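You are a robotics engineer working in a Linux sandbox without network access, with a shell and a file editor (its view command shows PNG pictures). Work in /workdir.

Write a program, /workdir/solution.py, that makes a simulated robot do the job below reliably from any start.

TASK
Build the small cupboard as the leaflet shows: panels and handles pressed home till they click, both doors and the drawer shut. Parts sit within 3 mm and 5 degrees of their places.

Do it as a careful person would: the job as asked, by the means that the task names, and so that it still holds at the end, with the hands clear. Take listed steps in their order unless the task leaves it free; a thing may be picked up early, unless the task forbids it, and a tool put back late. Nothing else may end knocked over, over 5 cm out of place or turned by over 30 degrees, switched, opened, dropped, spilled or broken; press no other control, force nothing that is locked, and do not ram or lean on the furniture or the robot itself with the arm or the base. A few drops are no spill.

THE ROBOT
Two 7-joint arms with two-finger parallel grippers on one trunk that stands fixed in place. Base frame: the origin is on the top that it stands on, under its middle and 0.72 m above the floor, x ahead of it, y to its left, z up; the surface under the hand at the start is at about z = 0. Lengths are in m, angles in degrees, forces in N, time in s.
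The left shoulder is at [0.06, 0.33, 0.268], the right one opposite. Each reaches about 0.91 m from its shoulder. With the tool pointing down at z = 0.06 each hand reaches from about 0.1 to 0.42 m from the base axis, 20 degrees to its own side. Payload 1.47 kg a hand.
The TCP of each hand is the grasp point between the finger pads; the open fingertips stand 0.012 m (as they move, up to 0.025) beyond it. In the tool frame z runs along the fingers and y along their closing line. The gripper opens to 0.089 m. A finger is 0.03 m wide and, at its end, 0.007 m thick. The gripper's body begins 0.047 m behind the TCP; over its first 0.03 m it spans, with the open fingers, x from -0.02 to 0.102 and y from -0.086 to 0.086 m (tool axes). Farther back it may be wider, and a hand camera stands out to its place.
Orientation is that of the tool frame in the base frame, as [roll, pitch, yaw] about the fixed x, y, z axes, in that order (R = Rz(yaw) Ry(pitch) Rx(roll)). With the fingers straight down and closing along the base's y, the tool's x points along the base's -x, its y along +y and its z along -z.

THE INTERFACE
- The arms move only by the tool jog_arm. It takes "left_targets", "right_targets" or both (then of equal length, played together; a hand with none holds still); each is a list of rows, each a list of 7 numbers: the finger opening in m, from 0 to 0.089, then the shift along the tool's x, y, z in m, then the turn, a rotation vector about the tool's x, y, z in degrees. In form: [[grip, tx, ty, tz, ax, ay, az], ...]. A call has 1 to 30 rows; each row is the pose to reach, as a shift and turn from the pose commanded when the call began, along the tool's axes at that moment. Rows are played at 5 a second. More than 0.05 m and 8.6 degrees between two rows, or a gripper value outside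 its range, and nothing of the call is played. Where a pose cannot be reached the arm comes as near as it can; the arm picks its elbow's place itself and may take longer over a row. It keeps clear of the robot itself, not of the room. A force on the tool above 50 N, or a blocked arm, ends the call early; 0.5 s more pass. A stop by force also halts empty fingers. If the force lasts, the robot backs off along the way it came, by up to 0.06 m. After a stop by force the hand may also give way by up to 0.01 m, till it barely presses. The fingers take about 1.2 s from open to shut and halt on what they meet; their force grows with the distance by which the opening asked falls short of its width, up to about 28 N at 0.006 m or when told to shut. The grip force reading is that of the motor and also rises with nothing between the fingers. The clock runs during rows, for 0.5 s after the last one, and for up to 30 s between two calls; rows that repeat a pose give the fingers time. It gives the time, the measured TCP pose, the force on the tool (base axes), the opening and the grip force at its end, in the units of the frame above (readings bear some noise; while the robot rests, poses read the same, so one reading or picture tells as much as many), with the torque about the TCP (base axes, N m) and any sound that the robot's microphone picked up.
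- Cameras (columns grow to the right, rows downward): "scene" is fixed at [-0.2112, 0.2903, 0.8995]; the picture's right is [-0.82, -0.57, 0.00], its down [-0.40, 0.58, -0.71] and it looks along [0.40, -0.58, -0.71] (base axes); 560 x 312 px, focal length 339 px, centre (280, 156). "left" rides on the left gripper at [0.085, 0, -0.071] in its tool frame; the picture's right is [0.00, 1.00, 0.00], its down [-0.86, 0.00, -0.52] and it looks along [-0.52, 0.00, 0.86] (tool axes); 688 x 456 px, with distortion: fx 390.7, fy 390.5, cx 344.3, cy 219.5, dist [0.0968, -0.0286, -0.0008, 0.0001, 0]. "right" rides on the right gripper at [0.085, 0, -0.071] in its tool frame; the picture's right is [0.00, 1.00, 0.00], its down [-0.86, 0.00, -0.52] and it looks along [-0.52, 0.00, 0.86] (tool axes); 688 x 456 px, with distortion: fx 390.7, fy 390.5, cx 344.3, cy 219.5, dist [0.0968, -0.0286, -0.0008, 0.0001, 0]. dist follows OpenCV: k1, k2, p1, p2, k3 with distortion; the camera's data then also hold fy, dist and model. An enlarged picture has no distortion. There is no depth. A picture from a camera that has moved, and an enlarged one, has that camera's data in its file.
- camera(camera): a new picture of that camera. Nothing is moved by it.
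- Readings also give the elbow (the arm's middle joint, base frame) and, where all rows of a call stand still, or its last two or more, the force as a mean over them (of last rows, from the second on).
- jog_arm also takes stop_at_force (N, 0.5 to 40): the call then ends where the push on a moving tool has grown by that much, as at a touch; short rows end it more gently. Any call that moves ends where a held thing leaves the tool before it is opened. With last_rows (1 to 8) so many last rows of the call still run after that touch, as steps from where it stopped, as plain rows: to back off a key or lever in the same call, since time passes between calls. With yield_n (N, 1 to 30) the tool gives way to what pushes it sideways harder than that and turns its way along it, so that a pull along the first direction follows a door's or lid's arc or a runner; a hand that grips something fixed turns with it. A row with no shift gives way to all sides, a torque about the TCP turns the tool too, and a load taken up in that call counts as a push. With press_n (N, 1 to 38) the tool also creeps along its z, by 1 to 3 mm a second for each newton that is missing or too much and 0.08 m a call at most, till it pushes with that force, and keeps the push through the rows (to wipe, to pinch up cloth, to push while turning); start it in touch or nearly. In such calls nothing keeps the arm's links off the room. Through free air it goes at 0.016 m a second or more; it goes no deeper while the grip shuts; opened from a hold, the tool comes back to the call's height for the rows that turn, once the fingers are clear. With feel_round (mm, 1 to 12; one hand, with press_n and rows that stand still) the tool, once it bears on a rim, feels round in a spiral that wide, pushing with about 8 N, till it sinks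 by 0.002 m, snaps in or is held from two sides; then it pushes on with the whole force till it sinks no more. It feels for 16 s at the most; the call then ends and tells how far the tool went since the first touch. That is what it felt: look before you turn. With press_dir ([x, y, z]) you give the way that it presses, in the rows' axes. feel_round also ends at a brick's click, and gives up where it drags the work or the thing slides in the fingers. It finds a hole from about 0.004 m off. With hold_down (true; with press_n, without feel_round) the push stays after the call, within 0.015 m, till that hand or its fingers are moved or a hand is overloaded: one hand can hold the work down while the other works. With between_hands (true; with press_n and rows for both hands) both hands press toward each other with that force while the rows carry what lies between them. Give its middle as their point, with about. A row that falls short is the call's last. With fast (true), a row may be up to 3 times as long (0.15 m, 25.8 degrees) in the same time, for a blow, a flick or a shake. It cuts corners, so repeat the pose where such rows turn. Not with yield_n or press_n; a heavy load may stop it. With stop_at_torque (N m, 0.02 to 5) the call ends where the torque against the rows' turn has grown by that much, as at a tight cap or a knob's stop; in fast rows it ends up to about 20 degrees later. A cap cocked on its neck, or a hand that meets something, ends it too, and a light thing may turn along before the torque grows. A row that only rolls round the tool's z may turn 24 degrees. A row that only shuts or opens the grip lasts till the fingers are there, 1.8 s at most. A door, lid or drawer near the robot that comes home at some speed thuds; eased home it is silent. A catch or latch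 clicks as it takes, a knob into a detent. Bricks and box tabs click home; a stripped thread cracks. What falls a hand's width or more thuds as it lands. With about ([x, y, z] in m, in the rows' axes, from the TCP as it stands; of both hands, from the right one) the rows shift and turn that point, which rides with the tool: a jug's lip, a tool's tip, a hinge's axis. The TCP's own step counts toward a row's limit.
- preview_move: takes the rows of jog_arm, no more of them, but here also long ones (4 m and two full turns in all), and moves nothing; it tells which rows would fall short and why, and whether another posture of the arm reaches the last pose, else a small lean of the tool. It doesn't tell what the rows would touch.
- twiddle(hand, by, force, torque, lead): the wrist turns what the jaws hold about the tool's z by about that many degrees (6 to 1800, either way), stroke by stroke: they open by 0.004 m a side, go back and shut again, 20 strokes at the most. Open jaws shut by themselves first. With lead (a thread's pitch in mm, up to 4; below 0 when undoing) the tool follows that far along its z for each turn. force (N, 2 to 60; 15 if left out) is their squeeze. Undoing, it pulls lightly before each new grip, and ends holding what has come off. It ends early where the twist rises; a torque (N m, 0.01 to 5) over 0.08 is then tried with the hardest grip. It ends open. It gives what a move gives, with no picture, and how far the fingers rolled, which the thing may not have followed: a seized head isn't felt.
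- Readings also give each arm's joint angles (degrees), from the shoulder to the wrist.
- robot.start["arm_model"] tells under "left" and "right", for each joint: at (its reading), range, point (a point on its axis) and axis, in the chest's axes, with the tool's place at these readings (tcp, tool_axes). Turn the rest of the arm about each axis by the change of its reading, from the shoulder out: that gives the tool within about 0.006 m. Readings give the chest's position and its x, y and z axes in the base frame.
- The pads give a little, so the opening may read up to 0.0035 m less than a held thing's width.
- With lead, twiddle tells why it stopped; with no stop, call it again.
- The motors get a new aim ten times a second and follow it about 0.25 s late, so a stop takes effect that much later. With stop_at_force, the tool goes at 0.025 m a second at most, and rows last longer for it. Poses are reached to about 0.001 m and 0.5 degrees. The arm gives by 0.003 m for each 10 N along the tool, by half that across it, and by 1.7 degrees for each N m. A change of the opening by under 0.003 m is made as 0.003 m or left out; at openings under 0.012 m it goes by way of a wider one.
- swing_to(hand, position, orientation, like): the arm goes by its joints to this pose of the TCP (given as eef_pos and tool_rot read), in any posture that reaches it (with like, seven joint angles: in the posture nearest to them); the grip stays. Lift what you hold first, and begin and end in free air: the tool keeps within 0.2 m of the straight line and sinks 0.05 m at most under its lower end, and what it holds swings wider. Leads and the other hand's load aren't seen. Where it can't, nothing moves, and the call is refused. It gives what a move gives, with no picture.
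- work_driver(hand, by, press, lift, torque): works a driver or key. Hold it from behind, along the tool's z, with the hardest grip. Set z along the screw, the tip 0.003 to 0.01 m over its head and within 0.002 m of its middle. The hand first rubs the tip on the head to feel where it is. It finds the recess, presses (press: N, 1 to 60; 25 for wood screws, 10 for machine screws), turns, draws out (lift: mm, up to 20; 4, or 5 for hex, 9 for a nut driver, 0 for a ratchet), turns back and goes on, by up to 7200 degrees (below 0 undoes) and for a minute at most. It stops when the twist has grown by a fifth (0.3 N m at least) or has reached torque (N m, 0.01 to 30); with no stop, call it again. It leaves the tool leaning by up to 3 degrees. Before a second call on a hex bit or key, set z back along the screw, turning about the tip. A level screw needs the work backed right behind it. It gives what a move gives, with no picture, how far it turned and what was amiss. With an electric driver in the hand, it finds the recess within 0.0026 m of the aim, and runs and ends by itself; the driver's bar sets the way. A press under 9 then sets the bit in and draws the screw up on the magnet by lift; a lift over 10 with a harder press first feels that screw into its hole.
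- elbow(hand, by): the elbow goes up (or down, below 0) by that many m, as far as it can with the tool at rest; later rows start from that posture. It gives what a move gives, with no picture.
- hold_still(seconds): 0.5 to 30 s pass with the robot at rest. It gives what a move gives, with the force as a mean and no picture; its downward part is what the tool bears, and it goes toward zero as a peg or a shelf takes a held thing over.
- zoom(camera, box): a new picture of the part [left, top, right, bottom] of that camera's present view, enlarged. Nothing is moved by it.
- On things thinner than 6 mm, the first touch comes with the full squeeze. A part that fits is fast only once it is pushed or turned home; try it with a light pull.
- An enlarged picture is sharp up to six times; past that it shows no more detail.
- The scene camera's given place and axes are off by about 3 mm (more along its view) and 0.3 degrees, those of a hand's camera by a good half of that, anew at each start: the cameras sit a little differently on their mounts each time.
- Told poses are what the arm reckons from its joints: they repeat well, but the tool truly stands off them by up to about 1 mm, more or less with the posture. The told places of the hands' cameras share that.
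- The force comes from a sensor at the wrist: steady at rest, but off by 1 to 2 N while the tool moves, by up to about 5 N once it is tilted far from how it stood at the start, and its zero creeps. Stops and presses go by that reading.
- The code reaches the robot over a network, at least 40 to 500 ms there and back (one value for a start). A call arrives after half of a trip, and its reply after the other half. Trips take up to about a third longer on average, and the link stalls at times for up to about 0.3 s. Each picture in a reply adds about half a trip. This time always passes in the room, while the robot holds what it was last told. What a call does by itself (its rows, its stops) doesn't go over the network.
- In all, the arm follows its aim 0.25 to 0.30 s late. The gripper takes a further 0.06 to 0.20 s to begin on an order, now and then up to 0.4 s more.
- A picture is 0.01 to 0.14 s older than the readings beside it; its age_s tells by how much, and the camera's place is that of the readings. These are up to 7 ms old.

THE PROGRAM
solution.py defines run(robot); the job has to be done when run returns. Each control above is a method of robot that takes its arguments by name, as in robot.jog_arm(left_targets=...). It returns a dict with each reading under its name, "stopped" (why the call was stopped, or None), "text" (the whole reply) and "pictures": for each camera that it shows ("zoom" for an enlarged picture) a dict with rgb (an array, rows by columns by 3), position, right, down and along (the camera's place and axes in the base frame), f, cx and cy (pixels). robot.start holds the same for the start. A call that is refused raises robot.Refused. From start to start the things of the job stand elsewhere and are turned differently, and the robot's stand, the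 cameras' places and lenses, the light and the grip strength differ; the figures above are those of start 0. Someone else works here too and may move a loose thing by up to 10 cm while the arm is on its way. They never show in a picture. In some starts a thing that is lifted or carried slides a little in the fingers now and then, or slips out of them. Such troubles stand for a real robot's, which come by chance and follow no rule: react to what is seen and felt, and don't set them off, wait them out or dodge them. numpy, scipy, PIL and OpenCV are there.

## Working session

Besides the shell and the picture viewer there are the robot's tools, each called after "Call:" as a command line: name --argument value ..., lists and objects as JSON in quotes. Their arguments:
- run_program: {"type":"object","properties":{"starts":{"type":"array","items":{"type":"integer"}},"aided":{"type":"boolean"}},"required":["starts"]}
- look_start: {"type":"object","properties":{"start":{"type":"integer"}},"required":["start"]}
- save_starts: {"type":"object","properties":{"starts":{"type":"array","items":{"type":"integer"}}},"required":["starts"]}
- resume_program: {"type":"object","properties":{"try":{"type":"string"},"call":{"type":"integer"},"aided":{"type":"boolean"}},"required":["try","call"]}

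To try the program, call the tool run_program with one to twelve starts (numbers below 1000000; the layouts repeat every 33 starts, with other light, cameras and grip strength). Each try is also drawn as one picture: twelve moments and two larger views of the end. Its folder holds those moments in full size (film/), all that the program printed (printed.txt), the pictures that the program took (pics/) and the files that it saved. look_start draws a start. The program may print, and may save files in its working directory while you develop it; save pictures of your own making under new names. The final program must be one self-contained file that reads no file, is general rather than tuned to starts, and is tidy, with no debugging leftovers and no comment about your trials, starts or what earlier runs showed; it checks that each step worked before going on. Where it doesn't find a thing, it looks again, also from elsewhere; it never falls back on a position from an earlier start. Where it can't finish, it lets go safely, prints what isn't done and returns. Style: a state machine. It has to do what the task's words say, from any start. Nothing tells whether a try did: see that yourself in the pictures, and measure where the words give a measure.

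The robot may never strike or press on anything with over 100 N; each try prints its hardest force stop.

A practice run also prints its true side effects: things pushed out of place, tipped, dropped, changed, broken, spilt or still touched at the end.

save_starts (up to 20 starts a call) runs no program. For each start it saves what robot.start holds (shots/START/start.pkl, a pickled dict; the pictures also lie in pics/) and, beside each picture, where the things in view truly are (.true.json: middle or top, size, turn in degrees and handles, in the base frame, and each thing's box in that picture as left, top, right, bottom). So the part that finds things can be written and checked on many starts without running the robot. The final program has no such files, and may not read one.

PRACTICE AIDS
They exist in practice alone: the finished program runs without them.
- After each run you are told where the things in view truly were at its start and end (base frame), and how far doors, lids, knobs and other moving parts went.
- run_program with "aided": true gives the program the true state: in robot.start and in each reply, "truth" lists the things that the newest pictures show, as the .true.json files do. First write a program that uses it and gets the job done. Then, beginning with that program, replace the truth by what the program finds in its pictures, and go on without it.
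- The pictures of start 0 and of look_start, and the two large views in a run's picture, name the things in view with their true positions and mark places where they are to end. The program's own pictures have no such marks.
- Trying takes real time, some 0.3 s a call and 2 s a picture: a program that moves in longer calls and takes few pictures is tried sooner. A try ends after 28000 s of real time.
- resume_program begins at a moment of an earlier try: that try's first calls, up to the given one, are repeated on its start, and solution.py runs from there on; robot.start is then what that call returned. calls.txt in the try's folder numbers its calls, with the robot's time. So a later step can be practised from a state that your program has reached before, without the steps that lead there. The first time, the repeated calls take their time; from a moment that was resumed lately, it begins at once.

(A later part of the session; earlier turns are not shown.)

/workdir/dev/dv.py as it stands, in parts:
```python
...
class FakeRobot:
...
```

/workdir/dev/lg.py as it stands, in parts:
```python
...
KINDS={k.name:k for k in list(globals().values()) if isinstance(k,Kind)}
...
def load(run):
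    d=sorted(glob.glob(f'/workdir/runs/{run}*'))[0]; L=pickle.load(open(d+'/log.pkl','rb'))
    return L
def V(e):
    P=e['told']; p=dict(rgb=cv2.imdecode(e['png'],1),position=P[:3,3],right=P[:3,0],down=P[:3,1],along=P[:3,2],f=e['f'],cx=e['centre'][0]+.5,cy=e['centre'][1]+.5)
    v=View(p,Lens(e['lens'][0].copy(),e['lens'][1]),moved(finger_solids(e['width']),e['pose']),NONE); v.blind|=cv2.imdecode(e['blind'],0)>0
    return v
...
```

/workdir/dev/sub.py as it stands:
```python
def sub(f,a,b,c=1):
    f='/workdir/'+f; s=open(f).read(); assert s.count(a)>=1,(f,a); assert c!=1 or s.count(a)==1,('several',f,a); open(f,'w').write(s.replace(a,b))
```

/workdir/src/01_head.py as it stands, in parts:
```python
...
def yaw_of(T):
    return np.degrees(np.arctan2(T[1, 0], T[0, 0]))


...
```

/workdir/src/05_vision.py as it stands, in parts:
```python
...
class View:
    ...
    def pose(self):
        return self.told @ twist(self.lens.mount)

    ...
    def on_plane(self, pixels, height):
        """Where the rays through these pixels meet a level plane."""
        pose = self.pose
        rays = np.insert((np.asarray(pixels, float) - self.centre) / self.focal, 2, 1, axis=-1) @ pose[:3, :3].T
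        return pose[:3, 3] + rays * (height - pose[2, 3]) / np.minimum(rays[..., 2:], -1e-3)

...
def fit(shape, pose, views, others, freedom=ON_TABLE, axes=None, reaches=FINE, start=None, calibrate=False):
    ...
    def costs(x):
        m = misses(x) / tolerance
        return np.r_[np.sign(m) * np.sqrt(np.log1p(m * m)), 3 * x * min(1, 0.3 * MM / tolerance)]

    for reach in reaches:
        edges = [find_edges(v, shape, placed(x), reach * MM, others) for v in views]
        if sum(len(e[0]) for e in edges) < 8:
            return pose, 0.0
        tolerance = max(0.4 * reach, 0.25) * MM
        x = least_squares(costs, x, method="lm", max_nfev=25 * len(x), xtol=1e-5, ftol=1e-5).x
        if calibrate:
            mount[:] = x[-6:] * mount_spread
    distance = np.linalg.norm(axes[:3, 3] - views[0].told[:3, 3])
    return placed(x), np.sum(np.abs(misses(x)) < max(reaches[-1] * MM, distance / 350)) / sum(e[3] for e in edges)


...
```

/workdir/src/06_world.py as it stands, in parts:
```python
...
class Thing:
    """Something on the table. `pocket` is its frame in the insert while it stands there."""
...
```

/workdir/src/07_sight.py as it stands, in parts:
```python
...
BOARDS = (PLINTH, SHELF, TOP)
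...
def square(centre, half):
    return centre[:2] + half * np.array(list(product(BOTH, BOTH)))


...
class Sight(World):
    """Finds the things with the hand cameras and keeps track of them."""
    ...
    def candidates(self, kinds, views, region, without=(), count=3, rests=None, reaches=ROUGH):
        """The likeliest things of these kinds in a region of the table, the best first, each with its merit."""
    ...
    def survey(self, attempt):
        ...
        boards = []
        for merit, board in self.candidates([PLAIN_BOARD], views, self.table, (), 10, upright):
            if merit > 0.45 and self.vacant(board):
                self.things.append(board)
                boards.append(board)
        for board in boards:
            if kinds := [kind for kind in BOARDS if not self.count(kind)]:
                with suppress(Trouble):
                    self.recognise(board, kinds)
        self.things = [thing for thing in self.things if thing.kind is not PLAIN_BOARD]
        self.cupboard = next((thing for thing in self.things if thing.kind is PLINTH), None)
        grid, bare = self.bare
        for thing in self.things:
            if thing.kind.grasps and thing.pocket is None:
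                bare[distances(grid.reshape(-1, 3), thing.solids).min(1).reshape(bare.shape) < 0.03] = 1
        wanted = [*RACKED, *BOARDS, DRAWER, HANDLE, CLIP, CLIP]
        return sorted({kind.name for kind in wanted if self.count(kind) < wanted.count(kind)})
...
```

```bash
cd /workdir; cat dev/hooks.py dev/bench.py dev/lg.py dev/f.py dev/sub.py dev/mk.sh; ls runs | tail -20
```

```text
# ======== dev hooks
import pickle, time, sys, traceback
np.set_printoptions(precision=1,suppress=True,linewidth=200)
LOG=[]; CLOCK=[0]; TRUTH=[None]; VERB=[1]
def show(T): return '%.1f %.1f %.1f y%.1f t%.1f'%(*(T[:3,3]*1000),yaw_of(T),tilt_of(T))
def d6(T): return '%s %s'%(T[:3,3]*1000,np.degrees(rotation_vector(T)))
class Spy:
    def __init__(s,r): s.r=r; s.start=r.start; s.Refused=r.Refused; s.n=0
    def __getattr__(s,name):
        def f(**k):
            try: x=getattr(s.r,name)(**k)
            except s.r.Refused as e: print('   REFUSED',name,str(e)[:200]); raise
            s.n+=1; CLOCK[0]=x.get('clock',CLOCK[0]); CLOCK[1:]=[s.n]
            if x.get('truth'): TRUTH[0]=x['truth']
            return x
        return f
_call=Arm._call
def call(s,control,**k):
    n=len(s.heard)
    try: _call(s,control,**k)
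    finally:
        st=[f.name for f in traceback.extract_stack()]; who=[n for n in st if n in('press','lower','fit_clip','slide_drawer','press_home','shut','put_down','sound')]
        new=len(s.heard)>n
        if who and ('press' in who or who[-1] in('fit_clip','slide_drawer') or 'feel' in st or 'nudge' in st) or s.stopped or new:
            print('   #%d %s %s z%.1f F%s w%.1f %s %s'%(CLOCK[1],s.side[0],who[-1] if who else st[-4],s.pose[2,3]*1000,s.force,s.width*1000,(s.stopped or '').replace('stopped in row','row').replace(' (%s hand)'%s.side,'').split('changed by as')[0].replace('the force on the tool ','F')[:70],s.heard[n:] or ''),*(['T',s.torque*100,s.pose[:2,3]*1000] if 'nudge' in st else []))
Arm._call=call
_view=World.view
def view(s,arm,points=None):
    v=_view(s,arm,points); v.n=len(LOG); who=[f.name for f in traceback.extract_stack()][-4:-1]
    LOG.append(dict(n=v.n,call=CLOCK[1],who=who,side=arm.side,pose=arm.pose,width=arm.width,png=cv2.imencode('.png',v.rgb)[1],told=v.told,f=v.focal,centre=v.centre,blind=cv2.imencode('.png',np.uint8(v.blind))[1],lens=(arm.lens.mount.copy(),arm.lens.balance),truth=TRUTH[0],
        load=arm.load and (arm.load.thing.kind.name,arm.load.seat),things=[(t.kind.name,t.pose) for t in s.standing()],members=[('plinth',np.eye(4))]+[(d.kind.name,d.seat) for d in s.done],fits=[]))
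    return v
World.view=view
_fit=fit
def fit(shape,pose,views,*a,**k):
    T,q=_fit(shape,pose,views,*a,**k); who=traceback.extract_stack()[-2].name
    if who=='calibrate': print('  v%d %s %s q%.2f'%(views[-1].n,who,d6(inverse(pose)@T),q),views[0].lens.mount*1000)
    return T,q
def kind_name(shape): return next((k.name for k in globals().values() if isinstance(k,Kind) and k.shape is shape),'insert' if len(set(shape.colour))>1 and 'grey' in shape.colour else 'cupboard')
_locate=locate
def locate(shape,pose,views,*a,**k):
    q,T=_locate(shape,pose,views,*a,**k); who=traceback.extract_stack()[-2].name
    for v in views: LOG[v.n]['fits'].append((T,q,pose,kind_name(shape)))
    if who!='observe': print('  v%d %s %s %s q%.2f'%(views[-1].n,who,kind_name(shape),d6(inverse(pose)@T),q))
    return q,T
_seek=seek
def seek(shape,near,radius,views,*a,**k):
    q,T=_seek(shape,near,radius,views,*a,**k)
    if T is not None:
        for v in views: LOG[v.n]['fits'].append((T,q,T,kind_name(shape)))
    print('  v%d seek %s %s q%.2f'%(views[-1].n,kind_name(shape),T is not None and show(T),q)); return q,T
def against_truth(s,thing,T):
    key={'cupboard':'plinth','left door':'pink','right door':'pink'}.get(thing.kind.name,thing.kind.name)
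    c=apply(T,[0,0,0] if thing is s.cupboard else thing.kind.shape.middle); tt=min([t for t in TRUTH[0] or [] if key in t['name']],key=lambda t:np.linalg.norm(c-t['centre']),default=None)
    return '' if tt is None else 'err %s %.1f'%((T[:3,:3].T@(c-tt['centre']))[:2]*1000,(yaw_of(T)-tt['yaw']+45)%90-45)+(' tilt %.0f/%.0f'%(tilt_of(T),tt['tilt']) if tt['tilt']>3 else '')
_observe=Sight.observe
def observe(s,thing,arm):
    old=thing.pose; r=_observe(s,thing,arm); T,q,*_=LOG[-1]['fits'][-1]
    print('  v%d %s observe %s %s q%.2f %s %s'%(len(LOG)-1,arm.side[0],thing.kind.name,d6(inverse(old)@T),q,against_truth(s,thing,T),'' if r else 'NOT SEEN')); return r
Sight.observe=observe
_confirm=Sight.confirm
def confirm(s,thing,*a):
    r=_confirm(s,thing,*a); print('  confirm',thing.kind.name,r,show(thing.pose),thing.pocket is not None,against_truth(s,thing,thing.pose)); return r
Sight.confirm=confirm
_cand=Sight.candidates
def candidates(s,kinds,views,*a,**k):
    r=_cand(s,kinds,views,*a,**k); print('  v%d cand'%views[-1].n,' | '.join('%.2f %s %.0f,%.0f,%.0f'%(m,t.kind.name[:6],*t.pose[:2,3]*1000,yaw_of(t.pose))+('t%.0f'%tilt_of(t.pose) if tilt_of(t.pose)>1 else '') for m,t in r[:5])); return r
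Sight.candidates=candidates
_plan=Planner.plan
def plan(s,thing,step):
    m=_plan(s,thing,step); print('#%d t%.0f PLAN %s %s g%d cost %.1f final %s q %s -> %s'%(CLOCK[1],CLOCK[0],m.thing.kind.name,m.arm.side,[g is m.grasp for g in m.thing.kind.grasps].index(True),m.cost,m.final,np.int32(m.taking),np.int32(m.putting))); return m
Planner.plan=plan
_height=Arm.height
_feel=Arm.feel
def feel(s,*a,**k):
    r=_feel(s,*a,**k); f=sys._getframe(1)
    if f.f_code.co_name=='lower': print('      h%.1f'%(s.height(f.f_locals['goal'])*1000),(f.f_locals['x'],f.f_locals['y']))
    return r
Arm.feel=feel
_run=run
def run(robot):
    t=time.time(); c=time.process_time(); real=sys.stdout; sys.stdout=open('out.txt','w',buffering=1)
    try: _run(Spy(robot))
    except Exception: traceback.print_exc(file=sys.stdout)
    finally:
        pickle.dump(LOG,open('log.pkl','wb')); print('END calls',CLOCK[1],'clock %.0f real %.0f cpu %.0f views %d'%(CLOCK[0],time.time()-t,time.process_time()-c,len(LOG)))
        sys.stdout=real; L=open('out.txt').read().splitlines(); print('in',sum(' is in.' in l for l in L),'troubles',sum('Trouble' in l for l in L),L[-2][:90],L[-1][4:])
# ---- checkpoints for resume_program
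import io, os
def _ids():
    g={'K'+k.name:k for k in globals().values() if isinstance(k,Kind)}
    g.update({'P%d'%i:p for i,(k,p) in enumerate(POCKETS)}); return g
def save_state(b):
    ids={id(v):k for k,v in _ids().items()}
    class P(pickle.Pickler):
        def persistent_id(s,o):
            if isinstance(o,Spy): return 'robot'
            if isinstance(o,Kind) and o.name=='cupboard': return 'Kplinth'
            if isinstance(o,Step): return 'step'
            if isinstance(o,Counter): return 'counter'
            return ids.get(id(o))
        def reducer_override(s,o):
            if type(o).__name__ in('Thing','Arm','Lens','Load','Grasp','Move'): return dict,(),None,None,iter([('_cls',type(o).__name__),*o.__dict__.items()])
            return NotImplemented
    d={k:v for k,v in b.__dict__.items() if k not in('move','parked','done')}; d['_arm']=b.move and b.move.arm.side; d['_n']=len(b.steps); d['_parked']=[b.parked[a] for a in b.arms]
    P(open('state_%d.pkl'%CLOCK[1],'wb')).dump(d)
def load_state(b,robot,path):
    ids=_ids(); ids['robot']=robot; ids['step']=None; ids['counter']=Counter()
    class U(pickle.Unpickler):
        def persistent_load(s,k): return ids[k]
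    memo={}
    def conv(o):
        if id(o) in memo: return memo[id(o)]
        if isinstance(o,dict) and '_cls' in o:
            r=memo[id(o)]=object.__new__(globals()[o['_cls']]); r.__dict__.update({k:conv(v) for k,v in o.items() if k!='_cls'}); return r
        if isinstance(o,(list,tuple)): return type(o)(conv(x) for x in o)
        return o
    raw=U(open(path,'rb')).load(); d={k:conv(v) for k,v in raw.items()}
    n=d.pop('_n'); d.pop('_parked'); side=d.pop('_arm',None); k=len(b.steps)-n; d['done'],d['steps']=b.steps[:k],b.steps[k:]; d['troubles']=Counter(); d['surveyed']=True
    fresh=b.arms; parked=[b.parked[a] for a in fresh]; b.__dict__.update(d); b.parked=dict(zip(b.arms,parked))
    for a,f in zip(b.arms,fresh): a.__dict__={**f.__dict__,**a.__dict__,'heard':''}
    b.move=Move(None,getattr(b,side or 'left'),None,None,None,None,0)
    if b.done: b.cupboard.kind=assembly(b.done)
_choose=Builder.choose
def choose(s):
    if s.surveyed and not any(a.load for a in s.arms): save_state(s)
    return _choose(s)
Builder.choose=choose
RESUME=None
_init=Builder.__init__
def init(s,robot):
    if not RESUME: return _init(s,robot)
    now=robot.start; robot.start=pickle.load(open('/workdir/shots/0/start.pkl','rb')); _init(s,robot); robot.start=now
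    load_state(s,robot,RESUME); robot.n=int(RESUME.split('_')[-1][:-4]); CLOCK[1:]=[robot.n]
Builder.__init__=init
_check=Builder.check
def check(s):
    name=s.done[-1].kind.name; r=_check(s); T=TRUTH[0] or []
    p=[t for t in T if 'plinth' in t['name']]
    if p:
        P=flat(*p[0]['centre'][:2],p[0]['yaw']); print('   truth: cup',(s.cupboard.pose-P)[:2,3]*1000,'%.1f'%wrap(yaw_of(s.cupboard.pose)-yaw_of(P)),'|',' | '.join('%s %s y%d t%d'%(t['name'].replace('small ','').replace('cupboard ','')[:9],apply(inverse(P),t['centre'])*1000,wrap(t['yaw']-p[0]['yaw']),t['tilt']) for t in T if np.linalg.norm(np.subtract(t['centre'],p[0]['centre'])[:2])<.11 and (name.replace('left ','').replace('right ','') in t['name'] or 'pink' in t['name'] and abs(wrap(t['yaw']-p[0]['yaw']))>1)))
    if len(s.done)>=STOP.get(START(),STOP.get(0,99)): return None
    return r
Builder.check=check
# ---- injected faults: FAULTS[start or 0][number of done steps] = ('drop', share) | ('slide', x, z, angle) | ('cup', x, y, yaw)
FAULTS={}; STOP={}
def START(): return int(os.getcwd().split('start')[-1]) if 'start' in os.getcwd() else FAULTS.get('start',0)
def fault(s,kind):
    F=FAULTS.get(START(),FAULTS.get(0,{})); f=F.get(len(s.done))
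    if f and f[0]==kind: print('FAULT',f); return F.pop(len(s.done))[1:]
_take=Hands.take
def take(s,m):
    if m.final and (f:=fault(s,'slide')):
        off=mm(f[0],0,-f[1])@turn('y',f[2]); real=m.grasp; m.grasp=replace(real,tool=real.tool@off); _take(s,m); m.grasp=real; m.arm.load.seat=off@m.arm.load.seat
    else: _take(s,m)
Hands.take=take
_bring=Builder.bring
def bring(s):
    arm=s.move.arm
    if f:=fault(s,'drop'):
        goal=arm.holding(s.seat(s.step.way[0])); t=arm.load.thing; P=frame(arm.aim[:3,3]+f[0]*(goal-arm.aim)[:3,3],arm.aim[:3,:3])@turn('z',f[2] if len(f)>2 else 0); P[2,3]+=f[1]-lowest(moved(arm.hand(),P))
        s.travel(arm,P); arm.load=None; arm.grip(.05); arm.grip(0); t.pose,t.lost=shift(*arm.pose[:2,3]),True; raise Trouble('dropped on purpose')
    if f:=fault(s,'cup'): s.cupboard.pose=s.cupboard.pose@flat(f[0]*MM,f[1]*MM,f[2])
    return _bring(s)
Builder.bring=bring
exec(open('/workdir/dev/lg.py').read().split("if __name__")[0])
rng=np.random.default_rng(1); RES={}
def solids_of_entry(e,skip=()):
    return np.vstack([NONE]+[moved((joined(cup(e)[1]) if n=='cupboard' else KINDS[n].shape).solids,T) for k,(n,T) in enumerate(e['things']) if k not in skip and n!='board']+([moved(KINDS[e['load'][0]].shape.solids,e['pose']@e['load'][1])] if e['load'] else []))
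only=os.environ.get('K') if (os:=__import__('os')) else None
for run in sys.argv[1:]:
    L=load(run)
    for e in L:
        if e['who'][-1]!='observe' or not e['fits'] or not e['truth']: continue
        T,q,P=max(e['fits'],key=lambda f:f[1])[:3]; k=min(range(len(e['things'])),key=lambda k:gap(e['things'][k][1],P)[0]); name=e['things'][k][0]
        if only and only not in name: continue
        v=V(e); skip=[k]
        if e['load'] and e['load'][0] in('top','shelf'): continue
        fr=ON_TABLE; axes=None; size=(7,3)
        sh=joined(cup(e)[1]) if name=='cupboard' else KINDS[name].shape
        I=next(T for n,T in e['things'] if n=='insert')
        pock=lambda n,T: next((p for kk,p in POCKETS if kk.name==n and gap(I@p,T)[0]<.012),None)
        if name=='insert':
            skip+=[j for j,(n,T) in enumerate(e['things']) if pock(n,T) is not None]
            sh=joined([(INSERT,np.eye(4))]+[(KINDS[e['things'][j][0]],pock(*e['things'][j])) for j in skip[1:]],6)
        g=P@flat(*rng.uniform(-1,1,2)*size[0]*MM,rng.uniform(-1,1)*size[1])
        if pock(name,P) is not None: fr=(.2,.15,0,.5,0,.15); g=P@flat(*rng.uniform(-1,1,2)*2.5*MM,rng.uniform(-1,1)*.5); axes=g
        oth=solids_of_entry(e,skip); t=time.time()
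        m,R=locate(sh,g,[v],oth,fr,axes); t=time.time()-t
        key={'cupboard':'plinth','left door':'pink','right door':'pink'}.get(name,name)
        c=apply(R,[0,0,0] if name in('cupboard','plinth') else sh.middle); tt=min([t for t in e['truth'] if key in t['name']],key=lambda t:np.linalg.norm(c-t['centre']),default=None)
        if tt is None: continue
        err=(R[:3,:3].T@((c-tt['centre'])*[1,1,0]))*1000; err=np.r_[err[0],np.hypot(*err[1:])*np.sign(err[1]+err[2]),(yaw_of(R)-tt['yaw']+45)%90-45]
        RES.setdefault(name,[]).append((*err,m,t))
        if np.abs(err[:2]).max()>2.2 or m<.7 or only: print(run,e['n'],name,'err',err,'m %.2f agree %.2f old q %.2f'%(m,agreement(sh,R,[v],oth),q))
for n,r in RES.items():
    r=np.array(r); print('%-16s n%3d mean %s sd %s merit %.2f min %.2f t %.1f'%(n,len(r),r[:,:3].mean(0),r[:,:3].std(0),r[:,3].mean(),r[:,3].min(),r[:,4].mean()))
exec(open('/workdir/dev/dv.py').read())
KINDS={k.name:k for k in list(globals().values()) if isinstance(k,Kind)}
def d6(T): return '%s %s'%(T[:3,3]*1000,np.degrees(rotation_vector(T)))
def load(run):
    d=sorted(glob.glob(f'/workdir/runs/{run}*'))[0]; L=pickle.load(open(d+'/log.pkl','rb'))
    return L
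def V(e):
    P=e['told']; p=dict(rgb=cv2.imdecode(e['png'],1),position=P[:3,3],right=P[:3,0],down=P[:3,1],along=P[:3,2],f=e['f'],cx=e['centre'][0]+.5,cy=e['centre'][1]+.5)
    v=View(p,Lens(e['lens'][0].copy(),e['lens'][1]),moved(finger_solids(e['width']),e['pose']),NONE); v.blind|=cv2.imdecode(e['blind'],0)>0
    return v
def cup(e):
    return next(T for n,T in e['things'] if n in('cupboard','plinth')), [(KINDS[n],T) for n,T in e['members']]
def pic(e,over=True):
    v=V(e); im=v.rgb[:,:,::-1].copy()
    if over:
        for n,T in e['things']:
            sh=joined(cup(e)[1]) if n=='cupboard' else KINDS[n].shape
            if n not in('leaflet','insert'): draw(v,sh,T,im=im,colour=(255,128,0))
        if e['load']: draw(v,joined([(KINDS[n],T) for n,T in e['members']]) if e['load'][0]=='cupboard' else KINDS[e['load'][0]].shape,e['pose']@e['load'][1],im=im)
    return im
if __name__=='__main__' and len(sys.argv)>2:
    L=load(sys.argv[1]); idx=[int(a) for a in sys.argv[4:]]
    sheet([pic(L[abs(i)],i>=0) for i in idx],int(sys.argv[2]),float(sys.argv[3]),labels=['%d %s'%(i,L[abs(i)]['who'][-1]) for i in idx])
# f.py RUN cols scale idx.. : pictures with the best recorded fit drawn
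exec(open('/workdir/dev/lg.py').read().split("if __name__")[0])
L=load(sys.argv[1]); ims=[]; idx=[int(a) for a in sys.argv[4:]]
for i in idx:
    e=L[abs(i)]; v=V(e); im=v.rgb[:,:,::-1].copy()
    if e['fits'] and i>0:
        for name in {f[3] for f in e['fits']}:
            T,q,P,_=max([f for f in e['fits'] if f[3]==name],key=lambda f:f[1])
            draw(v,joined(cup(e)[1]) if name=='cupboard' else KINDS[name].shape,T,im=im,colour=(0,0,255) if name!='cupboard' else (255,128,0))
    ims.append(im)
sheet(ims,int(sys.argv[2]),float(sys.argv[3]),labels=['%d %s'%(i,L[abs(i)]['who'][-1]) for i in idx])
def sub(f,a,b,c=1):
    f='/workdir/'+f; s=open(f).read(); assert s.count(a)>=1,(f,a); assert c!=1 or s.count(a)==1,('several',f,a); open(f,'w').write(s.replace(a,b))
#!/bin/bash
# mk.sh : dev build ; mk.sh final : clean build ; mk.sh RUNPREFIX CALL : dev build that resumes from runs/RUN*/state_CALL.pkl
cd /workdir
if [ "$1" = final ]; then cat src/0*.py > solution.py; else cat src/0*.py dev/hooks.py > solution.py
if [ -n "$2" ]; then echo "RESUME='$(ls /workdir/runs/$1*/state_$2.pkl)'" >> solution.py; tail -1 solution.py; fi; fi
python -m py_compile solution.py && rm -rf __pycache__ && wc -l solution.py
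015_start53
015_start61
016_start40
017_start40
018_start40
019_start40
020_start40
021_start40
022_start22
023_start31
024_start40
025_start40
026_start101
026_start104
026_start112
026_start125
027_start103
027_start106
027_start109
027_start117
```

```bash
cd /workdir; cat > /tmp/e.py <<'E'
exec(open('/workdir/dev/sub.py').read())
sub('src/05_vision.py','''        x = least_squares(costs, x, method="lm", max_nfev=25 * len(x), xtol=1e-5, ftol=1e-5).x
''','''        x = x + least_squares(lambda change: costs(x + change), 0 * x, method="lm", max_nfev=25 * len(x),
                              xtol=1e-4, ftol=1e-5).x
''')
E
python /tmp/e.py; python -c "import scipy; print(scipy.__version__)"; cat dev/dv.py; cat dev/sv.py; cat dev/t11.py; grep -v '^   #' runs/027_start117/out.txt | head -40
```

```text
1.16.1
import sys,pickle,glob,json,time; sys.path.insert(0,'/workdir/dev')
for f in sorted(glob.glob('/workdir/src/[0-9]*.py')): exec(open(f).read())
from mont import mont
np.set_printoptions(precision=2,suppress=True,linewidth=170)
class FakeRobot:
    class Refused(Exception): pass
    def __init__(s,start): s.start=pickle.load(open(f'/workdir/shots/{start}/start.pkl','rb'))
NONE=np.zeros((0,17))
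def draw(view,shape,pose,others=NONE,im=None,colour=(0,0,255)):
    im=view.rgb[:,:,::-1].copy() if im is None else im
    i,pl,o=outline(shape,pose,view.pose[:3,3],others)
    for p in view.project(apply(pose,pl)):
        if np.all(np.abs(p)<5000): cv2.circle(im,tuple(int(x) for x in p*16),20,colour,-1,cv2.LINE_AA,4)
    return im
def sheet(ims,cols,scale=1.0,out='/workdir/dev/m.png',labels=None):
    h=max(i.shape[0] for i in ims);w=max(i.shape[1] for i in ims)
    ims=[cv2.resize(cv2.copyMakeBorder(i,0,h-i.shape[0],0,w-i.shape[1],0),None,fx=scale,fy=scale,interpolation=cv2.INTER_AREA) for i in ims]
    for i,l in zip(ims,labels or []): cv2.putText(i,str(l),(3,14),0,0.45,(0,0,255),1)
    ims+=[ims[0]*0]*(-len(ims)%cols)
    cv2.imwrite(out,np.vstack([np.hstack(ims[k:k+cols]) for k in range(0,len(ims),cols)]))
def tpose(t,z=0): return flat(t['centre'][0],t['centre'][1],t['yaw'],z)
def show(T): return '%.2f %.2f %.2f yaw %.2f tilt %.2f'%(*(T[:3,3]*1000),yaw_of(T),tilt_of(T))
def shapefit(build,par,pose,views,iters=(2,1,0.7,0.5),others=NONE,prior=0.03):
    keys=list(par);x=np.r_[np.zeros(3),[par[k] for k in keys]];x0=x.copy()
    P=lambda x: flat(pose[0,3]+x[0]*MM,pose[1,3]+x[1]*MM,x[2])@shift(-pose[0,3],-pose[1,3])@pose
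    for reach in iters:
        sh=build(**dict(zip(keys,x[3:])));T=P(x)
        D=[]
        for k in range(len(keys)):
            for eps in (1e-3,-1e-3):
                y=x[3:].copy();y[k]+=eps;s2=build(**dict(zip(keys,y)))
                if len(s2.point)==len(sh.point): break
            D.append(((s2.point-sh.point)/eps,(s2.radius-sh.radius)/eps))
        E=[]
        for v in views:
            idx,pl,out=outline(sh,T,v.pose[:3,3],others)
            e=find_edges(v,sh,T,reach*MM,others)
            j=np.array([np.argmin(np.linalg.norm(pl-p,axis=1)) for p in e[0]],int)
            E.append((e,np.array([d[0][idx[j]]+d[1][idx[j]][:,None]*out[j] for d in D])))
        xb=x.copy()
        def mis(x): return np.concatenate([np.sum((v.project(apply(P(x),e[0]+np.tensordot(x[3:]-xb[3:],d,1)))-e[1])*e[2],1) for v,(e,d) in zip(views,E)])/MM
        x=least_squares(lambda x:np.r_[mis(x),prior*(x-x0)],x,loss='cauchy',f_scale=0.3*reach).x
    m=mis(x);print({k:round(float(a),2) for k,a in zip(keys,x[3:])},'| pose',show(P(x)),'| mad %.2f in %.2f'%(np.median(np.abs(m)),np.mean(np.abs(m)<0.5)))
    return build(**dict(zip(keys,x[3:]))),P(x)
exec(open('/workdir/dev/dv.py').read())
from layouts import truth
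def mkview(p,lens,opening=0.0):
    p=dict(p)
    if np.ndim(p['rgb'])<3: p['rgb']=cv2.imdecode(p['rgb'],1)
    told=frame(p["position"], np.array([p[k] for k in ("right", "down", "along")]).T)
    return View(p,lens,moved(finger_solids(opening),told@inverse(CAMERA)),np.zeros((0,16)))
def survey(d):
    LS={'left':Lens(),'right':Lens()}
    return [mkview(p,LS[side]) for side,az,p,t in pickle.load(open(d+'/survey.pkl','rb'))]
DIRS=sorted(glob.glob('/workdir/runs/015_*'))
exec(open('/workdir/dev/sv.py').read())
def err(T,kind,cands,sym=360):
    c=apply(T,kind.shape.middle) if kind is not LEAFLET else apply(T,(0,.091,.033))
    t=min(cands,key=lambda t:np.linalg.norm(c[:2]-t['centre'][:2]))
    return '%.0f/%+.0f'%(np.linalg.norm(c[:2]-t['centre'][:2])*1000,(yaw_of(T)-t['yaw']+sym/2)%sym-sym/2)
BOARD=Kind('board',Shape(box(90,60,(0,20))))
MAST=solids_of(rod((0,0,-50),(0,0,20),50),rod((0,0,0),(-150,0,700),32))
ims=[]
for d in DIRS[int(sys.argv[1]):int(sys.argv[2])]:
    s=int(d.split('start')[1]); V=survey(d)
    TT=truth(s%33)+[t for x in pickle.load(open(d+'/survey.pkl','rb')) for t in (x[3] or [])]
    g=ground((-.3,-1.1),(1.1,.9),.01); wood=evidence(V,'wood',g)>0.5
    n,lab=cv2.connectedComponents(cv2.morphologyEx(np.uint8(wood),cv2.MORPH_OPEN,np.ones((3,3))))
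    big=np.isin(lab,[k for k in range(1,n) if (lab==k).sum()>150])
    P=g[big][:,:2]; region=P[ConvexHull(P).vertices]
    out=f'{s} {P.min(0)} {P.max(0)}'
    im=V[4].rgb[:,:,::-1].copy(); im[V[4].cover(MAST)]//=2; ims.append(im)
    im=V[2].rgb[:,:,::-1].copy(); im[V[2].cover(MAST)]//=2; ims.append(im)
    for kind,rest,names,n,sym in ((LEAFLET,LEAFLET_REST,['leaflet'],2,360),(FULL_RACK,np.eye(4),['insert'],2,360),(BOARD,np.eye(4),['plinth','shelf','cupboard top'],9,180),(DRAWER,np.eye(4),['drawer'],2,360),(HANDLE,HANDLE.rests()[0],['carrying'],2,180),(CLIP,np.eye(4),['door handle'],4,360)):
        t0=time.time(); R=search(kind.shape,rest,V,region,(),n)
        if kind is BOARD: R=R[::2]
        c=[t for t in TT if any(k in t['name'] for k in names)]
        out+=f'\n   {kind.name[:6]} {time.time()-t0:.1f}s '
        for sc,T in R:
            T2,q=fit(kind.shape,T,V,reaches=(16,8,4) if kind is LEAFLET else (6,3,2))
            out+=' %.2f q%.2f a%.2f %s |'%(sc,q,agreement(kind.shape,T2,V),err(T2,kind,c,sym) if c else show(T2))
            if kind is LEAFLET and sc==R[0][0]: ims.append(draw(V[3],kind.shape,T2))
    print(out)
sheet(ims,3,.6)
  v4 cand 0.55 rack 248,37,-120 | 0.28 rack 248,45,60
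  v4 cand 0.70 drawer 548,-744,91 | 0.48 drawer 566,800,180 | 0.44 drawer 168,-443,-179 | 0.32 drawer 138,-475,-95
  v4 cand 0.94 carryi 334,-754,110t98 | 0.50 carryi 547,813,0 | 0.50 carryi 547,813,-180 | 0.39 carryi 518,809,-2 | 0.38 carryi 518,810,179
  v4 cand 0.95 door h 176,-666,130 | 0.90 door h 224,-789,-50 | 0.73 door h 225,-790,-20 | 0.72 door h 176,-653,40 | 0.70 door h 187,-664,-130
  v4 cand 0.95 board 259,-297,84 | 0.91 board 374,-521,45 | 0.91 board 374,-521,-135 | 0.82 board 260,-294,-95 | 0.81 board 154,-488,0
  v5 cand 0.75 top 259,-297,-96 | 0.60 top 251,-301,84 | 0.59 plinth 261,-294,-95 | 0.45 plinth 261,-294,85 | 0.39 shelf 261,-294,-95
  v6 cand 0.37 shelf 374,-521,-135 | 0.37 shelf 374,-521,45 | 0.27 plinth 377,-524,-135 | 0.27 plinth 377,-524,45
  v7 cand 0.96 shelf 156,-491,-179 | 0.81 shelf 156,-491,1 | 0.61 plinth 156,-491,1 | 0.61 plinth 156,-491,-179
  v8 cand 0.28 plinth 559,702,-80 | 0.28 plinth 559,702,100
Trouble: not found: plinth.
  v13 cand 0.89 board 374,-521,45 | 0.89 board 374,-521,-135 | 0.65 board 336,388,-91 | 0.65 board 336,388,89 | 0.63 board 555,700,90
  v14 cand 0.39 plinth 372,-519,45 | 0.29 plinth 376,-524,-135
  v15 cand 0.30 plinth 307,415,-179 | 0.30 plinth 306,414,1
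  v16 cand 0.28 plinth 563,703,95 | 0.26 plinth 563,703,-85
Trouble: not found: plinth.
  v21 cand 0.92 board 373,-521,45 | 0.78 board 373,-516,-135 | 0.67 board 331,397,91 | 0.67 board 331,397,-89 | 0.53 board 557,707,-75
  v22 cand 0.38 plinth 372,-520,45 | 0.27 plinth 376,-524,-135
  v23 cand 0.31 plinth 306,412,-0 | 0.30 plinth 306,412,-180
  v24 cand 0.34 plinth 555,705,99 | 0.30 plinth 554,705,-82
Trouble: not found: plinth.
  v29 cand 0.87 board 374,-521,46 | 0.87 board 374,-521,-134 | 0.67 board 331,422,90 | 0.58 board 330,409,-85 | 0.46 board 340,418,-38
  v30 cand 0.28 plinth 377,-524,-135 | 0.27 plinth 377,-524,45
  v31 cand 0.36 plinth 334,390,-90 | 0.35 plinth 334,390,90
Trouble: not found: plinth.
  v36 cand 0.91 board 374,-521,45 | 0.91 board 374,-521,-135 | 0.59 board 336,392,90 | 0.59 board 336,392,-90 | 0.55 board 563,707,100
  v37 cand 0.39 plinth 372,-519,45 | 0.29 plinth 376,-524,-135
  v38 cand 0.31 plinth 307,413,1 | 0.30 plinth 307,414,-179
  v39 cand 0.29 plinth 560,704,100 | 0.29 plinth 556,706,-81
Trouble: not found: plinth.
  v44 cand 0.89 board 374,-521,45 | 0.89 board 374,-521,-135 | 0.65 board 336,388,89 | 0.65 board 336,388,-91 | 0.63 board 555,700,90
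  v45 cand 0.27 plinth 376,-524,-135 | 0.26 plinth 376,-524,45
  v46 cand 0.31 plinth 306,413,1 | 0.30 plinth 306,414,-179
  v47 cand 0.30 plinth 564,701,95 | 0.27 plinth 562,708,-85
Trouble: not found: plinth.
  v52 cand 0.93 board 373,-521,45 | 0.79 board 373,-516,-135 | 0.68 board 331,397,91 | 0.68 board 331,397,-89 | 0.54 board 557,707,-75
  v53 cand 0.29 plinth 376,-524,45 | 0.28 plinth 376,-524,-135
  v54 cand 0.31 plinth 306,412,-0 | 0.31 plinth 306,413,-180
  v55 cand 0.30 plinth 554,705,-82 | 0.27 plinth 560,704,100
Trouble: not found: plinth.
  v60 cand 0.88 board 374,-522,46 | 0.88 board 374,-522,-134 | 0.58 board 330,404,95 | 0.58 board 330,404,-85 | 0.46 board 341,419,-38
```

```bash
cd /workdir; cat > dev/t30.py <<'E'
# offline test of board recognition on logged pictures
exec(open('/workdir/dev/lg.py').read().split("if __name__")[0])
for run in sys.argv[1:]:
    L=load(run); S=Sight(FakeRobot(0)); n=0
    for e in L:
        if 'recognise' not in e['who'] or not e['truth']: continue
        n+=1
        if n>5: break
        v=V(e); axis=v.on_plane(v.size/2,0.02)
        boards=[(nm,T) for nm,T in e['things'] if nm=='board']
        B=min(boards,key=lambda b:np.linalg.norm(b[1][:2,3]-axis[:2]))[1]
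        S.things=[Thing(KINDS[nm],T) for nm,T in e['things'] if T is not B]
        t=time.time(); r=S.candidates(BOARDS,[v],square(B[:3,3],.03),[],2,[np.eye(4)],(5,2.5,1.2))
        tt=min(e['truth'],key=lambda t:np.linalg.norm(np.subtract(t['centre'][:2],B[:2,3])))
        print(run,e['n'],tt['name'][-8:],np.int32(np.array(tt['centre'][:2])*1000),int(tt['yaw']),'::',' | '.join('%.2f %s %.0f,%.0f,%.0f'%(m,t.kind.name[:6],*t.pose[:2,3]*1000,yaw_of(t.pose)) for m,t in r[:4]),'%.1fs'%(time.time()-t))
E
python dev/t30.py 027_start117 027_start103 027_start106 027_start109
```

```text
027_start117 5 d plinth [ 258 -298] -97 :: 0.97 plinth 259,-297,-96 | 0.76 plinth 258,-297,84 | 0.75 top 259,-297,-96 | 0.64 shelf 258,-297,-96 1.1s
027_start117 6 oard top [ 372 -523] 45 :: 0.94 top 374,-522,45 | 0.79 top 374,-521,-135 | 0.39 plinth 372,-519,-135 | 0.38 plinth 372,-519,45 1.1s
027_start117 7 rd shelf [ 153 -491] -179 :: 0.96 shelf 156,-491,-179 | 0.81 shelf 156,-491,1 | 0.73 top 156,-493,-179 | 0.61 plinth 156,-491,1 1.1s
027_start117 8 hoe tray [563 705] -90 :: 0.54 top 583,695,90 | 0.51 top 583,694,-90 | 0.29 plinth 557,704,102 | 0.27 shelf 562,707,-76 1.1s
027_start117 14 oard top [ 372 -523] 45 :: 0.95 top 374,-521,45 | 0.79 top 374,-521,-135 | 0.39 plinth 372,-519,45 | 0.37 shelf 374,-521,-135 1.1s
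027_start103 5 d plinth [243 127] -90 :: 0.98 plinth 242,126,-90 | 0.77 plinth 242,126,90 | 0.76 top 243,126,-90 | 0.65 shelf 242,126,-90 0.8s
027_start103 6 rd shelf [ 222 -109] -81 :: 0.96 shelf 221,-110,-81 | 0.80 shelf 221,-110,99 | 0.72 top 223,-110,-81 | 0.61 plinth 221,-110,99 0.8s
027_start103 7 oard top [ 408 -104] -83 :: 0.82 top 407,-105,-83 | 0.56 top 407,-105,97 | 0.41 shelf 405,-105,-83 | 0.41 shelf 405,-105,97 0.9s
027_start103 8  t-shirt [321 798] -91 :: 0.48 top 317,812,0 | 0.31 shelf 317,809,2 | 0.27 top 318,812,-180 | 0.26 plinth 318,809,-180 1.0s
027_start103 14 oard top [ 408 -104] -83 :: 0.82 top 407,-105,-83 | 0.57 top 407,-105,97 | 0.42 shelf 405,-105,-83 | 0.41 shelf 405,-105,97 0.8s
027_start106 5 rd shelf [ 174 -118] 175 :: 0.95 shelf 178,-122,175 | 0.80 shelf 178,-122,-5 | 0.73 top 178,-119,-5 | 0.60 plinth 178,-122,-5 1.2s
027_start106 6 oard top [392 -90] -15 :: 0.83 top 395,-94,-15 | 0.57 top 395,-94,165 | 0.42 shelf 394,-96,165 | 0.40 plinth 395,-94,165 1.0s
027_start106 7 d plinth [279 104] 173 :: 0.93 plinth 282,100,173 | 0.75 top 282,100,-7 | 0.72 plinth 282,100,-7 | 0.61 shelf 282,100,173 0.9s
027_start106 8 d plinth [279 104] 173 :: 0.96 plinth 279,103,173 | 0.76 top 279,102,173 | 0.76 plinth 279,103,-7 | 0.64 shelf 279,103,173 0.9s
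027_start106 9 d plinth [279 104] 173 :: 0.92 plinth 280,103,173 | 0.76 top 280,103,-7 | 0.70 plinth 280,103,-7 | 0.61 shelf 280,103,173 0.8s
027_start109 5 d plinth [ 218 -187] 52 :: 0.94 plinth 217,-185,52 | 0.76 top 217,-185,-128 | 0.73 plinth 217,-185,-128 | 0.62 shelf 216,-185,-128 1.2s
027_start109 6 oard top [ 431 -212] 85 :: 0.94 top 430,-212,84 | 0.79 top 430,-212,-96 | 0.39 plinth 427,-212,84 | 0.39 plinth 427,-212,-96 1.2s
027_start109 7 rd shelf [ 242 -427] 27 :: 0.96 shelf 241,-425,27 | 0.80 shelf 241,-425,-153 | 0.72 top 243,-427,-153 | 0.61 plinth 241,-425,27 1.2s
```

```bash
cd /workdir; python dev/bench.py 027_start109 026_start104 026_start112 026_start125 026_start101 2>&1 | tail -60
```

```text
027_start109 30 cupboard err [ 0.6  -0.4  -0.56] m 0.44 agree 0.48 old q 0.89
027_start109 48 cupboard err [ 0.29 -6.11 -0.37] m 0.65 agree 0.86 old q 0.79
027_start109 49 top err [ 0.03 -2.68  0.46] m 1.00 agree 1.00 old q 1.00
027_start109 50 cupboard err [ 1.11 -2.79 -0.62] m 0.85 agree 0.86 old q 0.85
027_start109 53 cupboard err [ 1.37 -2.9  -0.62] m 0.82 agree 0.83 old q 0.82
027_start109 55 cupboard err [ 1.6  -2.46 -0.35] m 0.62 agree 0.61 old q 0.62
027_start109 56 cupboard err [-10.16 -24.87  16.47] m -0.04 agree -0.34 old q 0.98
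027_start109 57 cupboard err [ 12.83 -20.96 -17.04] m -0.05 agree -0.37 old q 0.94
026_start104 17 tall back err [ 2.66  1.14 -0.64] m 0.99 agree 1.00 old q 1.00
026_start112 51 carrying handle err [ 0.89 -1.36  0.61] m 0.68 agree 0.86 old q 0.50
026_start112 55 carrying handle err [ 0.64 -1.41  0.58] m 0.69 agree 0.89 old q 0.51
026_start112 62 cupboard err [ 1.62 -0.22  0.38] m 0.66 agree 0.76 old q 0.18
026_start125 17 tall back err [-0.19  2.99 -0.35] m 1.00 agree 1.00 old q 1.00
026_start125 19 tall side err [-0.9   2.68 -1.9 ] m 0.89 agree 1.00 old q 1.00
insert           n  9 mean [-0.28  0.64 -0.08] sd [0.72 0.77 0.23] merit 0.87 min 0.78 t 0.7
tall back        n  5 mean [ 0.42  1.32 -0.18] sd [1.22 1.02 0.29] merit 0.99 min 0.97 t 0.0
cupboard         n 62 mean [ 0.42 -0.81 -0.  ] sd [2.17 4.27 3.03] merit 0.85 min -0.05 t 0.6
tall side        n 11 mean [ 0.3   0.96 -0.38] sd [0.75 0.66 0.58] merit 0.92 min 0.81 t 0.1
left door        n  6 mean [-0.19 -0.02 -0.13] sd [0.78 0.64 0.22] merit 0.85 min 0.71 t 0.2
right door       n  5 mean [-0.11  0.08 -0.18] sd [0.46 0.55 0.22] merit 0.83 min 0.75 t 0.3
door handle      n 10 mean [ 0.98  0.11 -0.09] sd [0.65 0.95 0.25] merit 0.99 min 0.96 t 0.1
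shelf            n  2 mean [ 0.19 -0.24 -0.05] sd [0.91 1.93 0.01] merit 0.86 min 0.85 t 0.5
low back         n  2 mean [-0.96  1.29  0.06] sd [0.95 0.67 0.08] merit 0.97 min 0.95 t 0.0
low side         n  4 mean [-0.58  0.49  0.04] sd [0.59 1.13 0.08] merit 0.97 min 0.89 t 0.0
top              n  3 mean [-0.14 -1.73 -0.14] sd [0.34 0.9  0.43] merit 1.00 min 1.00 t 0.0
carrying handle  n  7 mean [ 0.29 -0.52  0.2 ] sd [0.72 1.26 0.33] merit 0.83 min 0.68 t 0.2
drawer           n  2 mean [-0.72  0.27  0.18] sd [0.1  0.81 0.67] merit 0.94 min 0.91 t 0.0
```

```bash
cd /workdir; python dev/f.py 027_start109 3 0.8 30 48 50 53 55 56; grep -v '^   #' runs/027_start109/out.txt | grep -v PLAN | cut -c1-230 | sed -n 1,200p
```

```text
  v4 cand 0.71 rack 309,97,-110 | 0.32 rack 309,97,70
  v4 cand 0.69 drawer 559,-565,-155 | 0.38 drawer 568,892,180 | 0.27 drawer 172,-436,-85 | 0.23 drawer 232,-377,-153
  v4 cand 0.89 carryi 122,-612,-140t98 | 0.51 carryi 151,-631,-140 | 0.51 carryi 151,-631,40 | 0.32 carryi 110,-612,150t98 | 0.30 carryi 171,-659,40t98
  v4 cand 0.94 door h 455,-368,-60 | 0.91 door h 468,-465,-120 | 0.70 door h 445,-365,30 | 0.68 door h 452,-378,-150 | 0.68 door h 456,-468,141
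  v4 cand 0.92 board 218,-188,52 | 0.92 board 218,-188,-128 | 0.89 board 430,-213,-95 | 0.89 board 430,-213,85 | 0.86 board 242,-426,-153
  v5 cand 0.94 plinth 217,-185,52 | 0.73 plinth 217,-185,-128 | 0.62 shelf 216,-185,-128 | 0.62 shelf 216,-185,52 | 0.57 top 215,-186,-130
  v6 cand 0.94 top 430,-212,84 | 0.79 top 430,-212,-96 | 0.34 shelf 436,-209,-96 | 0.27 shelf 438,-210,85
  v7 cand 0.96 shelf 241,-425,27 | 0.58 shelf 244,-429,-155
  v11 calibrate [ 0.9 -3.5  0. ] [0.  0.  0.1] q0.94 [ 0.5 -2.1 -2.5  0.5 -0.9 -1.1]
  v15 calibrate [-0.6  1.9  0. ] [0. 0. 0.] q0.98 [-0.2  0.8 -4.1 -1.9 -2.9 -1.7]
  v16 l observe insert [-8.  -1.4  0. ] [ 0.   0.  -0.9] q0.89 err [-1.3  0.1] 0.1 
  v17 l observe tall back [ 0.1 -0.1  0. ] [ 0.2 -0.   0.1] q0.97 err [-1.3  0.6] 0.2 
      h1.4 (0, 0)
The tall back is in.
  v18 l observe cupboard [-0.9  0.6  0. ] [0.  0.  0.1] q0.91 err [-0.2 -0.3] 0.2 
   truth: cup [ 0.1 -0.3] 0.2 | tall back [-0.8 51.4 72. ] y-180 t0
  v19 l observe cupboard [0.5 0.5 0. ] [0.  0.  0.1] q1.00 err [0.3 0.2] 0.3 
  v20 l observe cupboard [ 0. -0.  0.] [0. 0. 0.] q0.92 err [0.3 0.7] 0.2 
  v21 l observe tall side [ 0. -0.  0.] [ 0. -0.  0.] q0.89 err [-0.9  0.6] 0.1 
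      h1.2 (0, 0)
The tall side is in.
  v22 l observe cupboard [ 1.5 -1.1  0. ] [0.  0.  0.6] q0.86 err [1.2 0.3] -0.2 
   truth: cup [0.4 1.1] -0.2 | tall side [-81.4   0.   72. ] y179 t0
  v23 l observe tall side [ 0.8 -0.4  0. ] [-0.   0.  -0.1] q0.86 err [-0.   0.4] 0.1 
      h1.2 (0, 0)
The tall side is in.
  v24 l observe cupboard [-0. -0.  0.] [ 0.  0. -0.] q0.83 err [ 0.4 -0.3] -0.2 
   truth: cup [0.4 0.1] -0.2 | tall side [82.  -0.8 72. ] y-180 t0 | tall side [-82.8   0.2  72. ] y179 t0
  v25 l observe left door [-0.1 -0.6  0. ] [-0.1  0.   0. ] q0.84 err [-1.3 -0.4] 0.2 
      h-0.0 (0, 0)
The left door is in.
  v26 l observe cupboard [ 0.8 -0.1  0. ] [0.  0.  0.5] q0.86 err [ 1.1 -0.3] 0.2 
  v26 check left door [ 0. -0. -0.] [ 0.  0. -0.] q0.86
   truth: cup [1.  0.7] 0.2 | left pink [-42.5 -53.3  71. ] y0 t0
  v27 l observe right door [ 0. -0.  0.] [ 0. -0.  0.] q0.87 err [-1.3 -0.1] 0.1 
      h8.0 (0, 0)
  v28 look_across right door [ 1.9 -0.3 -0.9] [ 0.  -0.1 -0. ] q0.97
  v29 l observe cupboard [ 0. -0.  0.] [ 0.  0. -0.] q0.82 err [ 1.1 -0.3] 0.2 
      h7.0 (0, 0)
      h4.9 (0, 1.3)
      h-1.2 (0, 1.3)
The right door is in.
  v30 l observe cupboard [0.8 0.  0. ] [0.  0.  0.1] q0.81 err [ 0.5 -0.1] -0.6 
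  v30 check left door [ 0. -0. -0.] [ 0.  0. -0.] q0.73
  v30 check right door [ 0.2 -0.  -0.2] [ 0.   0.  -0.2] q0.89
   truth: cup [0.4 0.3] -0.6 | left pink [-43.4 -52.5  71. ] y-1 t0 | right pin [ 42.4 -53.2  71. ] y-1 t0
  v31 r observe cupboard [ 0.7 -1.3  0. ] [0.  0.  0.1] q0.80 err [ 1.2 -1.5] -0.5 
  v32 r observe door handle [0.4 1.7 0. ] [ 0.   0.  -2.3] q0.99 err [1.5 1.8] -0.3 
The door handle is in.
  v33 r observe cupboard [-0.3 -0.   0. ] [ 0.   0.  -0.3] q0.85 err [ 1.  -1.5] -0.7 
  v33 check left door [ 0. -0. -0.] [ 0.  0. -0.] q0.75
  v33 check right door [0. 0. 0.] [ 0.  0. -0.] q0.85
   truth: cup [ 1.8 -0.1] -0.7 | door hand [-26.7 -60.2 112. ] y-1 t0
  v34 r observe door handle [0.1 2.9 0. ] [0.  0.  0.2] q0.99 err [-0.1  1.8] 0.2 
The door handle is in.
  v35 r observe cupboard [0. 0. 0.] [0. 0. 0.] q0.85 err [ 1.  -1.5] -0.7 
  v35 check left door [-0. -0. -0.] [ 0.  0. -0.] q0.75
  v35 check right door [ 0. -0. -0.] [0. 0. 0.] q0.79
   truth: cup [ 1.8 -0.1] -0.7 | door hand [ 25.5 -60.6 112. ] y-1 t0 | door hand [-26.7 -60.2 112. ] y-1 t0
  v36 r observe shelf [ 0.7 -4.4  0. ] [0. 0. 0.] q0.85 err [ 1.1 -2.2] -0.0 
      h5.6 (0, 0)
      h1.9 (0, 0)
The shelf is in.
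  v37 r observe cupboard [ 0. -0.  0.] [0. 0. 0.] q0.88 err [ 0.2 -2.1] 0.3 
   truth: cup [ 1.8 -1.1] 0.3 | shelf [  0.  -0. 137.] y0 t0
  v38 r observe insert [0.4 1.4 0. ] [0.  0.  0.1] q0.89 err [-0.9  1.5] 0.2 
  v39 r observe low back [0. 0. 0.] [-0.  0. -0.] q0.99 err [-0.6  2.2] 0.2 
      h6.6 (0, 0)
  v40 look_across low back [-0. -0. -0.] [0. 0. 0.] q0.88
  v41 r observe cupboard [ 0. -0.  0.] [ 0.  0. -0.] q0.87 err [ 0.2 -2.1] 0.3 
      h8.0 (0, 0)
      h8.1 (0, 1.3)
      h1.3 (0, -1.3)
The low back is in.
  v42 r observe cupboard [0.6 0.7 0. ] [ 0.   0.  -0.2] q0.86 err [ 1.4 -2.1] 0.1 
   truth: cup [ 2.5 -0.2] 0.1 | low back  [  0.1  51.4 171. ] y-180 t0
  v43 r observe low side [-0.5  0.8  0. ] [ 0.1 -0.  -0.1] q0.89 err [-1.1  1.4] 0.1 
      h4.3 (0, 0)
      h0.0 (0, 0)
The low side is in.
  v44 r observe cupboard [ 0. -0.  0.] [0. 0. 0.] q0.84 err [ 0.8 -1.3] 0.1 
   truth: cup [ 1.5 -0.2] 0.1 | low side  [-82.2  -0.6 171. ] y0 t0
  v45 r observe low side [-0.4  0.8  0. ] [-0.1  0.  -0. ] q1.00 err [-1.   1.5] 0.2 
      h5.3 (0, 0)
      h0.5 (0, 0)
The low side is in.
  v46 r observe cupboard [ 0.7 -0.4  0. ] [ 0.   0.  -0.4] q0.83 err [ 1.5 -1.8] -0.3 
   truth: cup [2.3 0.1] -0.3 | low side  [ 82.2   0.6 171. ] y0 t0 | low side  [-81.4   0.  171. ] y0 t0
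  v47 r observe top [ 0.6 -2.6  0. ] [0. 0. 0.] q1.00 err [ 0.2 -2. ] -0.5 
      h7.1 (0, 0)
      h6.5 (0, 1.3)
      h7.0 (0, -1.3)
      h6.9 (1.8, 0)
      h7.7 (-1.8, 0)
Trouble: the top does not go into its seat.
  v48 r observe cupboard [-0.  0.  0.] [0. 0. 0.] q0.79 err [ 0.7 -2.4] -0.3 
  v49 r observe top [ 0.2 -1.5  0. ] [ 0.  0. -0.] q1.00 err [ 0.  -2.7] 0.5 
      h7.2 (0, 0)
      h4.5 (0, 1.3)
      h3.7 (0, 1.3)
      h0.4 (0, 1.3)
The top is in.
  v50 r observe cupboard [1.2 0.2 0. ] [ 0.   0.  -0.3] q0.85 err [ 1.1 -2.8] -0.6 
   truth: cup [ 2.9 -0.8] -0.6 | top [  0.   0. 214.] y-1 t0
  v51 r observe carrying handle [ 0.8 -0.3  2. ] [ 0.  -3.8 -0.5] q0.91 err [-1.3 -0. ] -0.2 tilt 98/97 
  v52 r observe carrying handle [ 2.8 -0.5  0. ] [ 0.   0.  -0.3] q0.94 err [ 1.4 -2. ] 0.1 
      h7.1 (0, 0)
      h1.1 (0, 1.3)
The carrying handle is in.
  v53 r observe cupboard [ 0. -0.  0.] [0. 0. 0.] q0.82 err [ 1.1 -2.8] -0.6 
   truth: cup [ 2.9 -0.8] -0.6 | carrying  [  0.   0. 243.] y179 t0
  v54 r observe drawer [-2.6  2.9  0. ] [ 0.   0.  -4.5] q0.97 err [-0.6  1.1] -0.5 
The drawer is in.
  v55 r observe cupboard [0.5 0.3 0. ] [0.  0.  0.3] q0.62 err [ 1.6 -2.5] -0.4 NOT SEEN
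  v56 r observe cupboard [0.  0.1 0. ] [0.  0.  0.2] q0.63 err [ 1.1 -2.7] -0.4 
  v56 check left door [-3.9 17.   0. ] [ 0.   0.  27.1] q0.29
  v56 check right door [ 0.3 -1.5  0. ] [0. 0. 2.] q0.20
  v56 check drawer [ 0.8 -5.9 -0. ] [ 0.  0. -0.] q0.98
Trouble: the drawer stands ajar.
The drawer is in.
  v57 r observe cupboard [0.4 0.5 0. ] [ 0.  0. -0.] q0.63 err [ 1.5 -2.2] -0.4 
  v57 check left door [-0.4 -1.2  0. ] [ 0.   0.  -1.5] q0.58
  v57 check right door [ 3.9 16.6  0. ] [  0.    0.  -26.5] q0.46
  v57 check drawer [ 1.1  0.8 -0. ] [ 0.  0. -0.] q0.94
   truth: cup [ 2.7 -0.2] -0.4 | left pink [-43.7 -56.7  71. ] y-6 t0 | right pin [ 43.3 -57.5  71. ] y6 t0 | drawer [  1.4 -15.2 170. ] y0 t0
The cupboard is built.
END calls 617 clock 1098 real 1870 cpu 103 views 58
```

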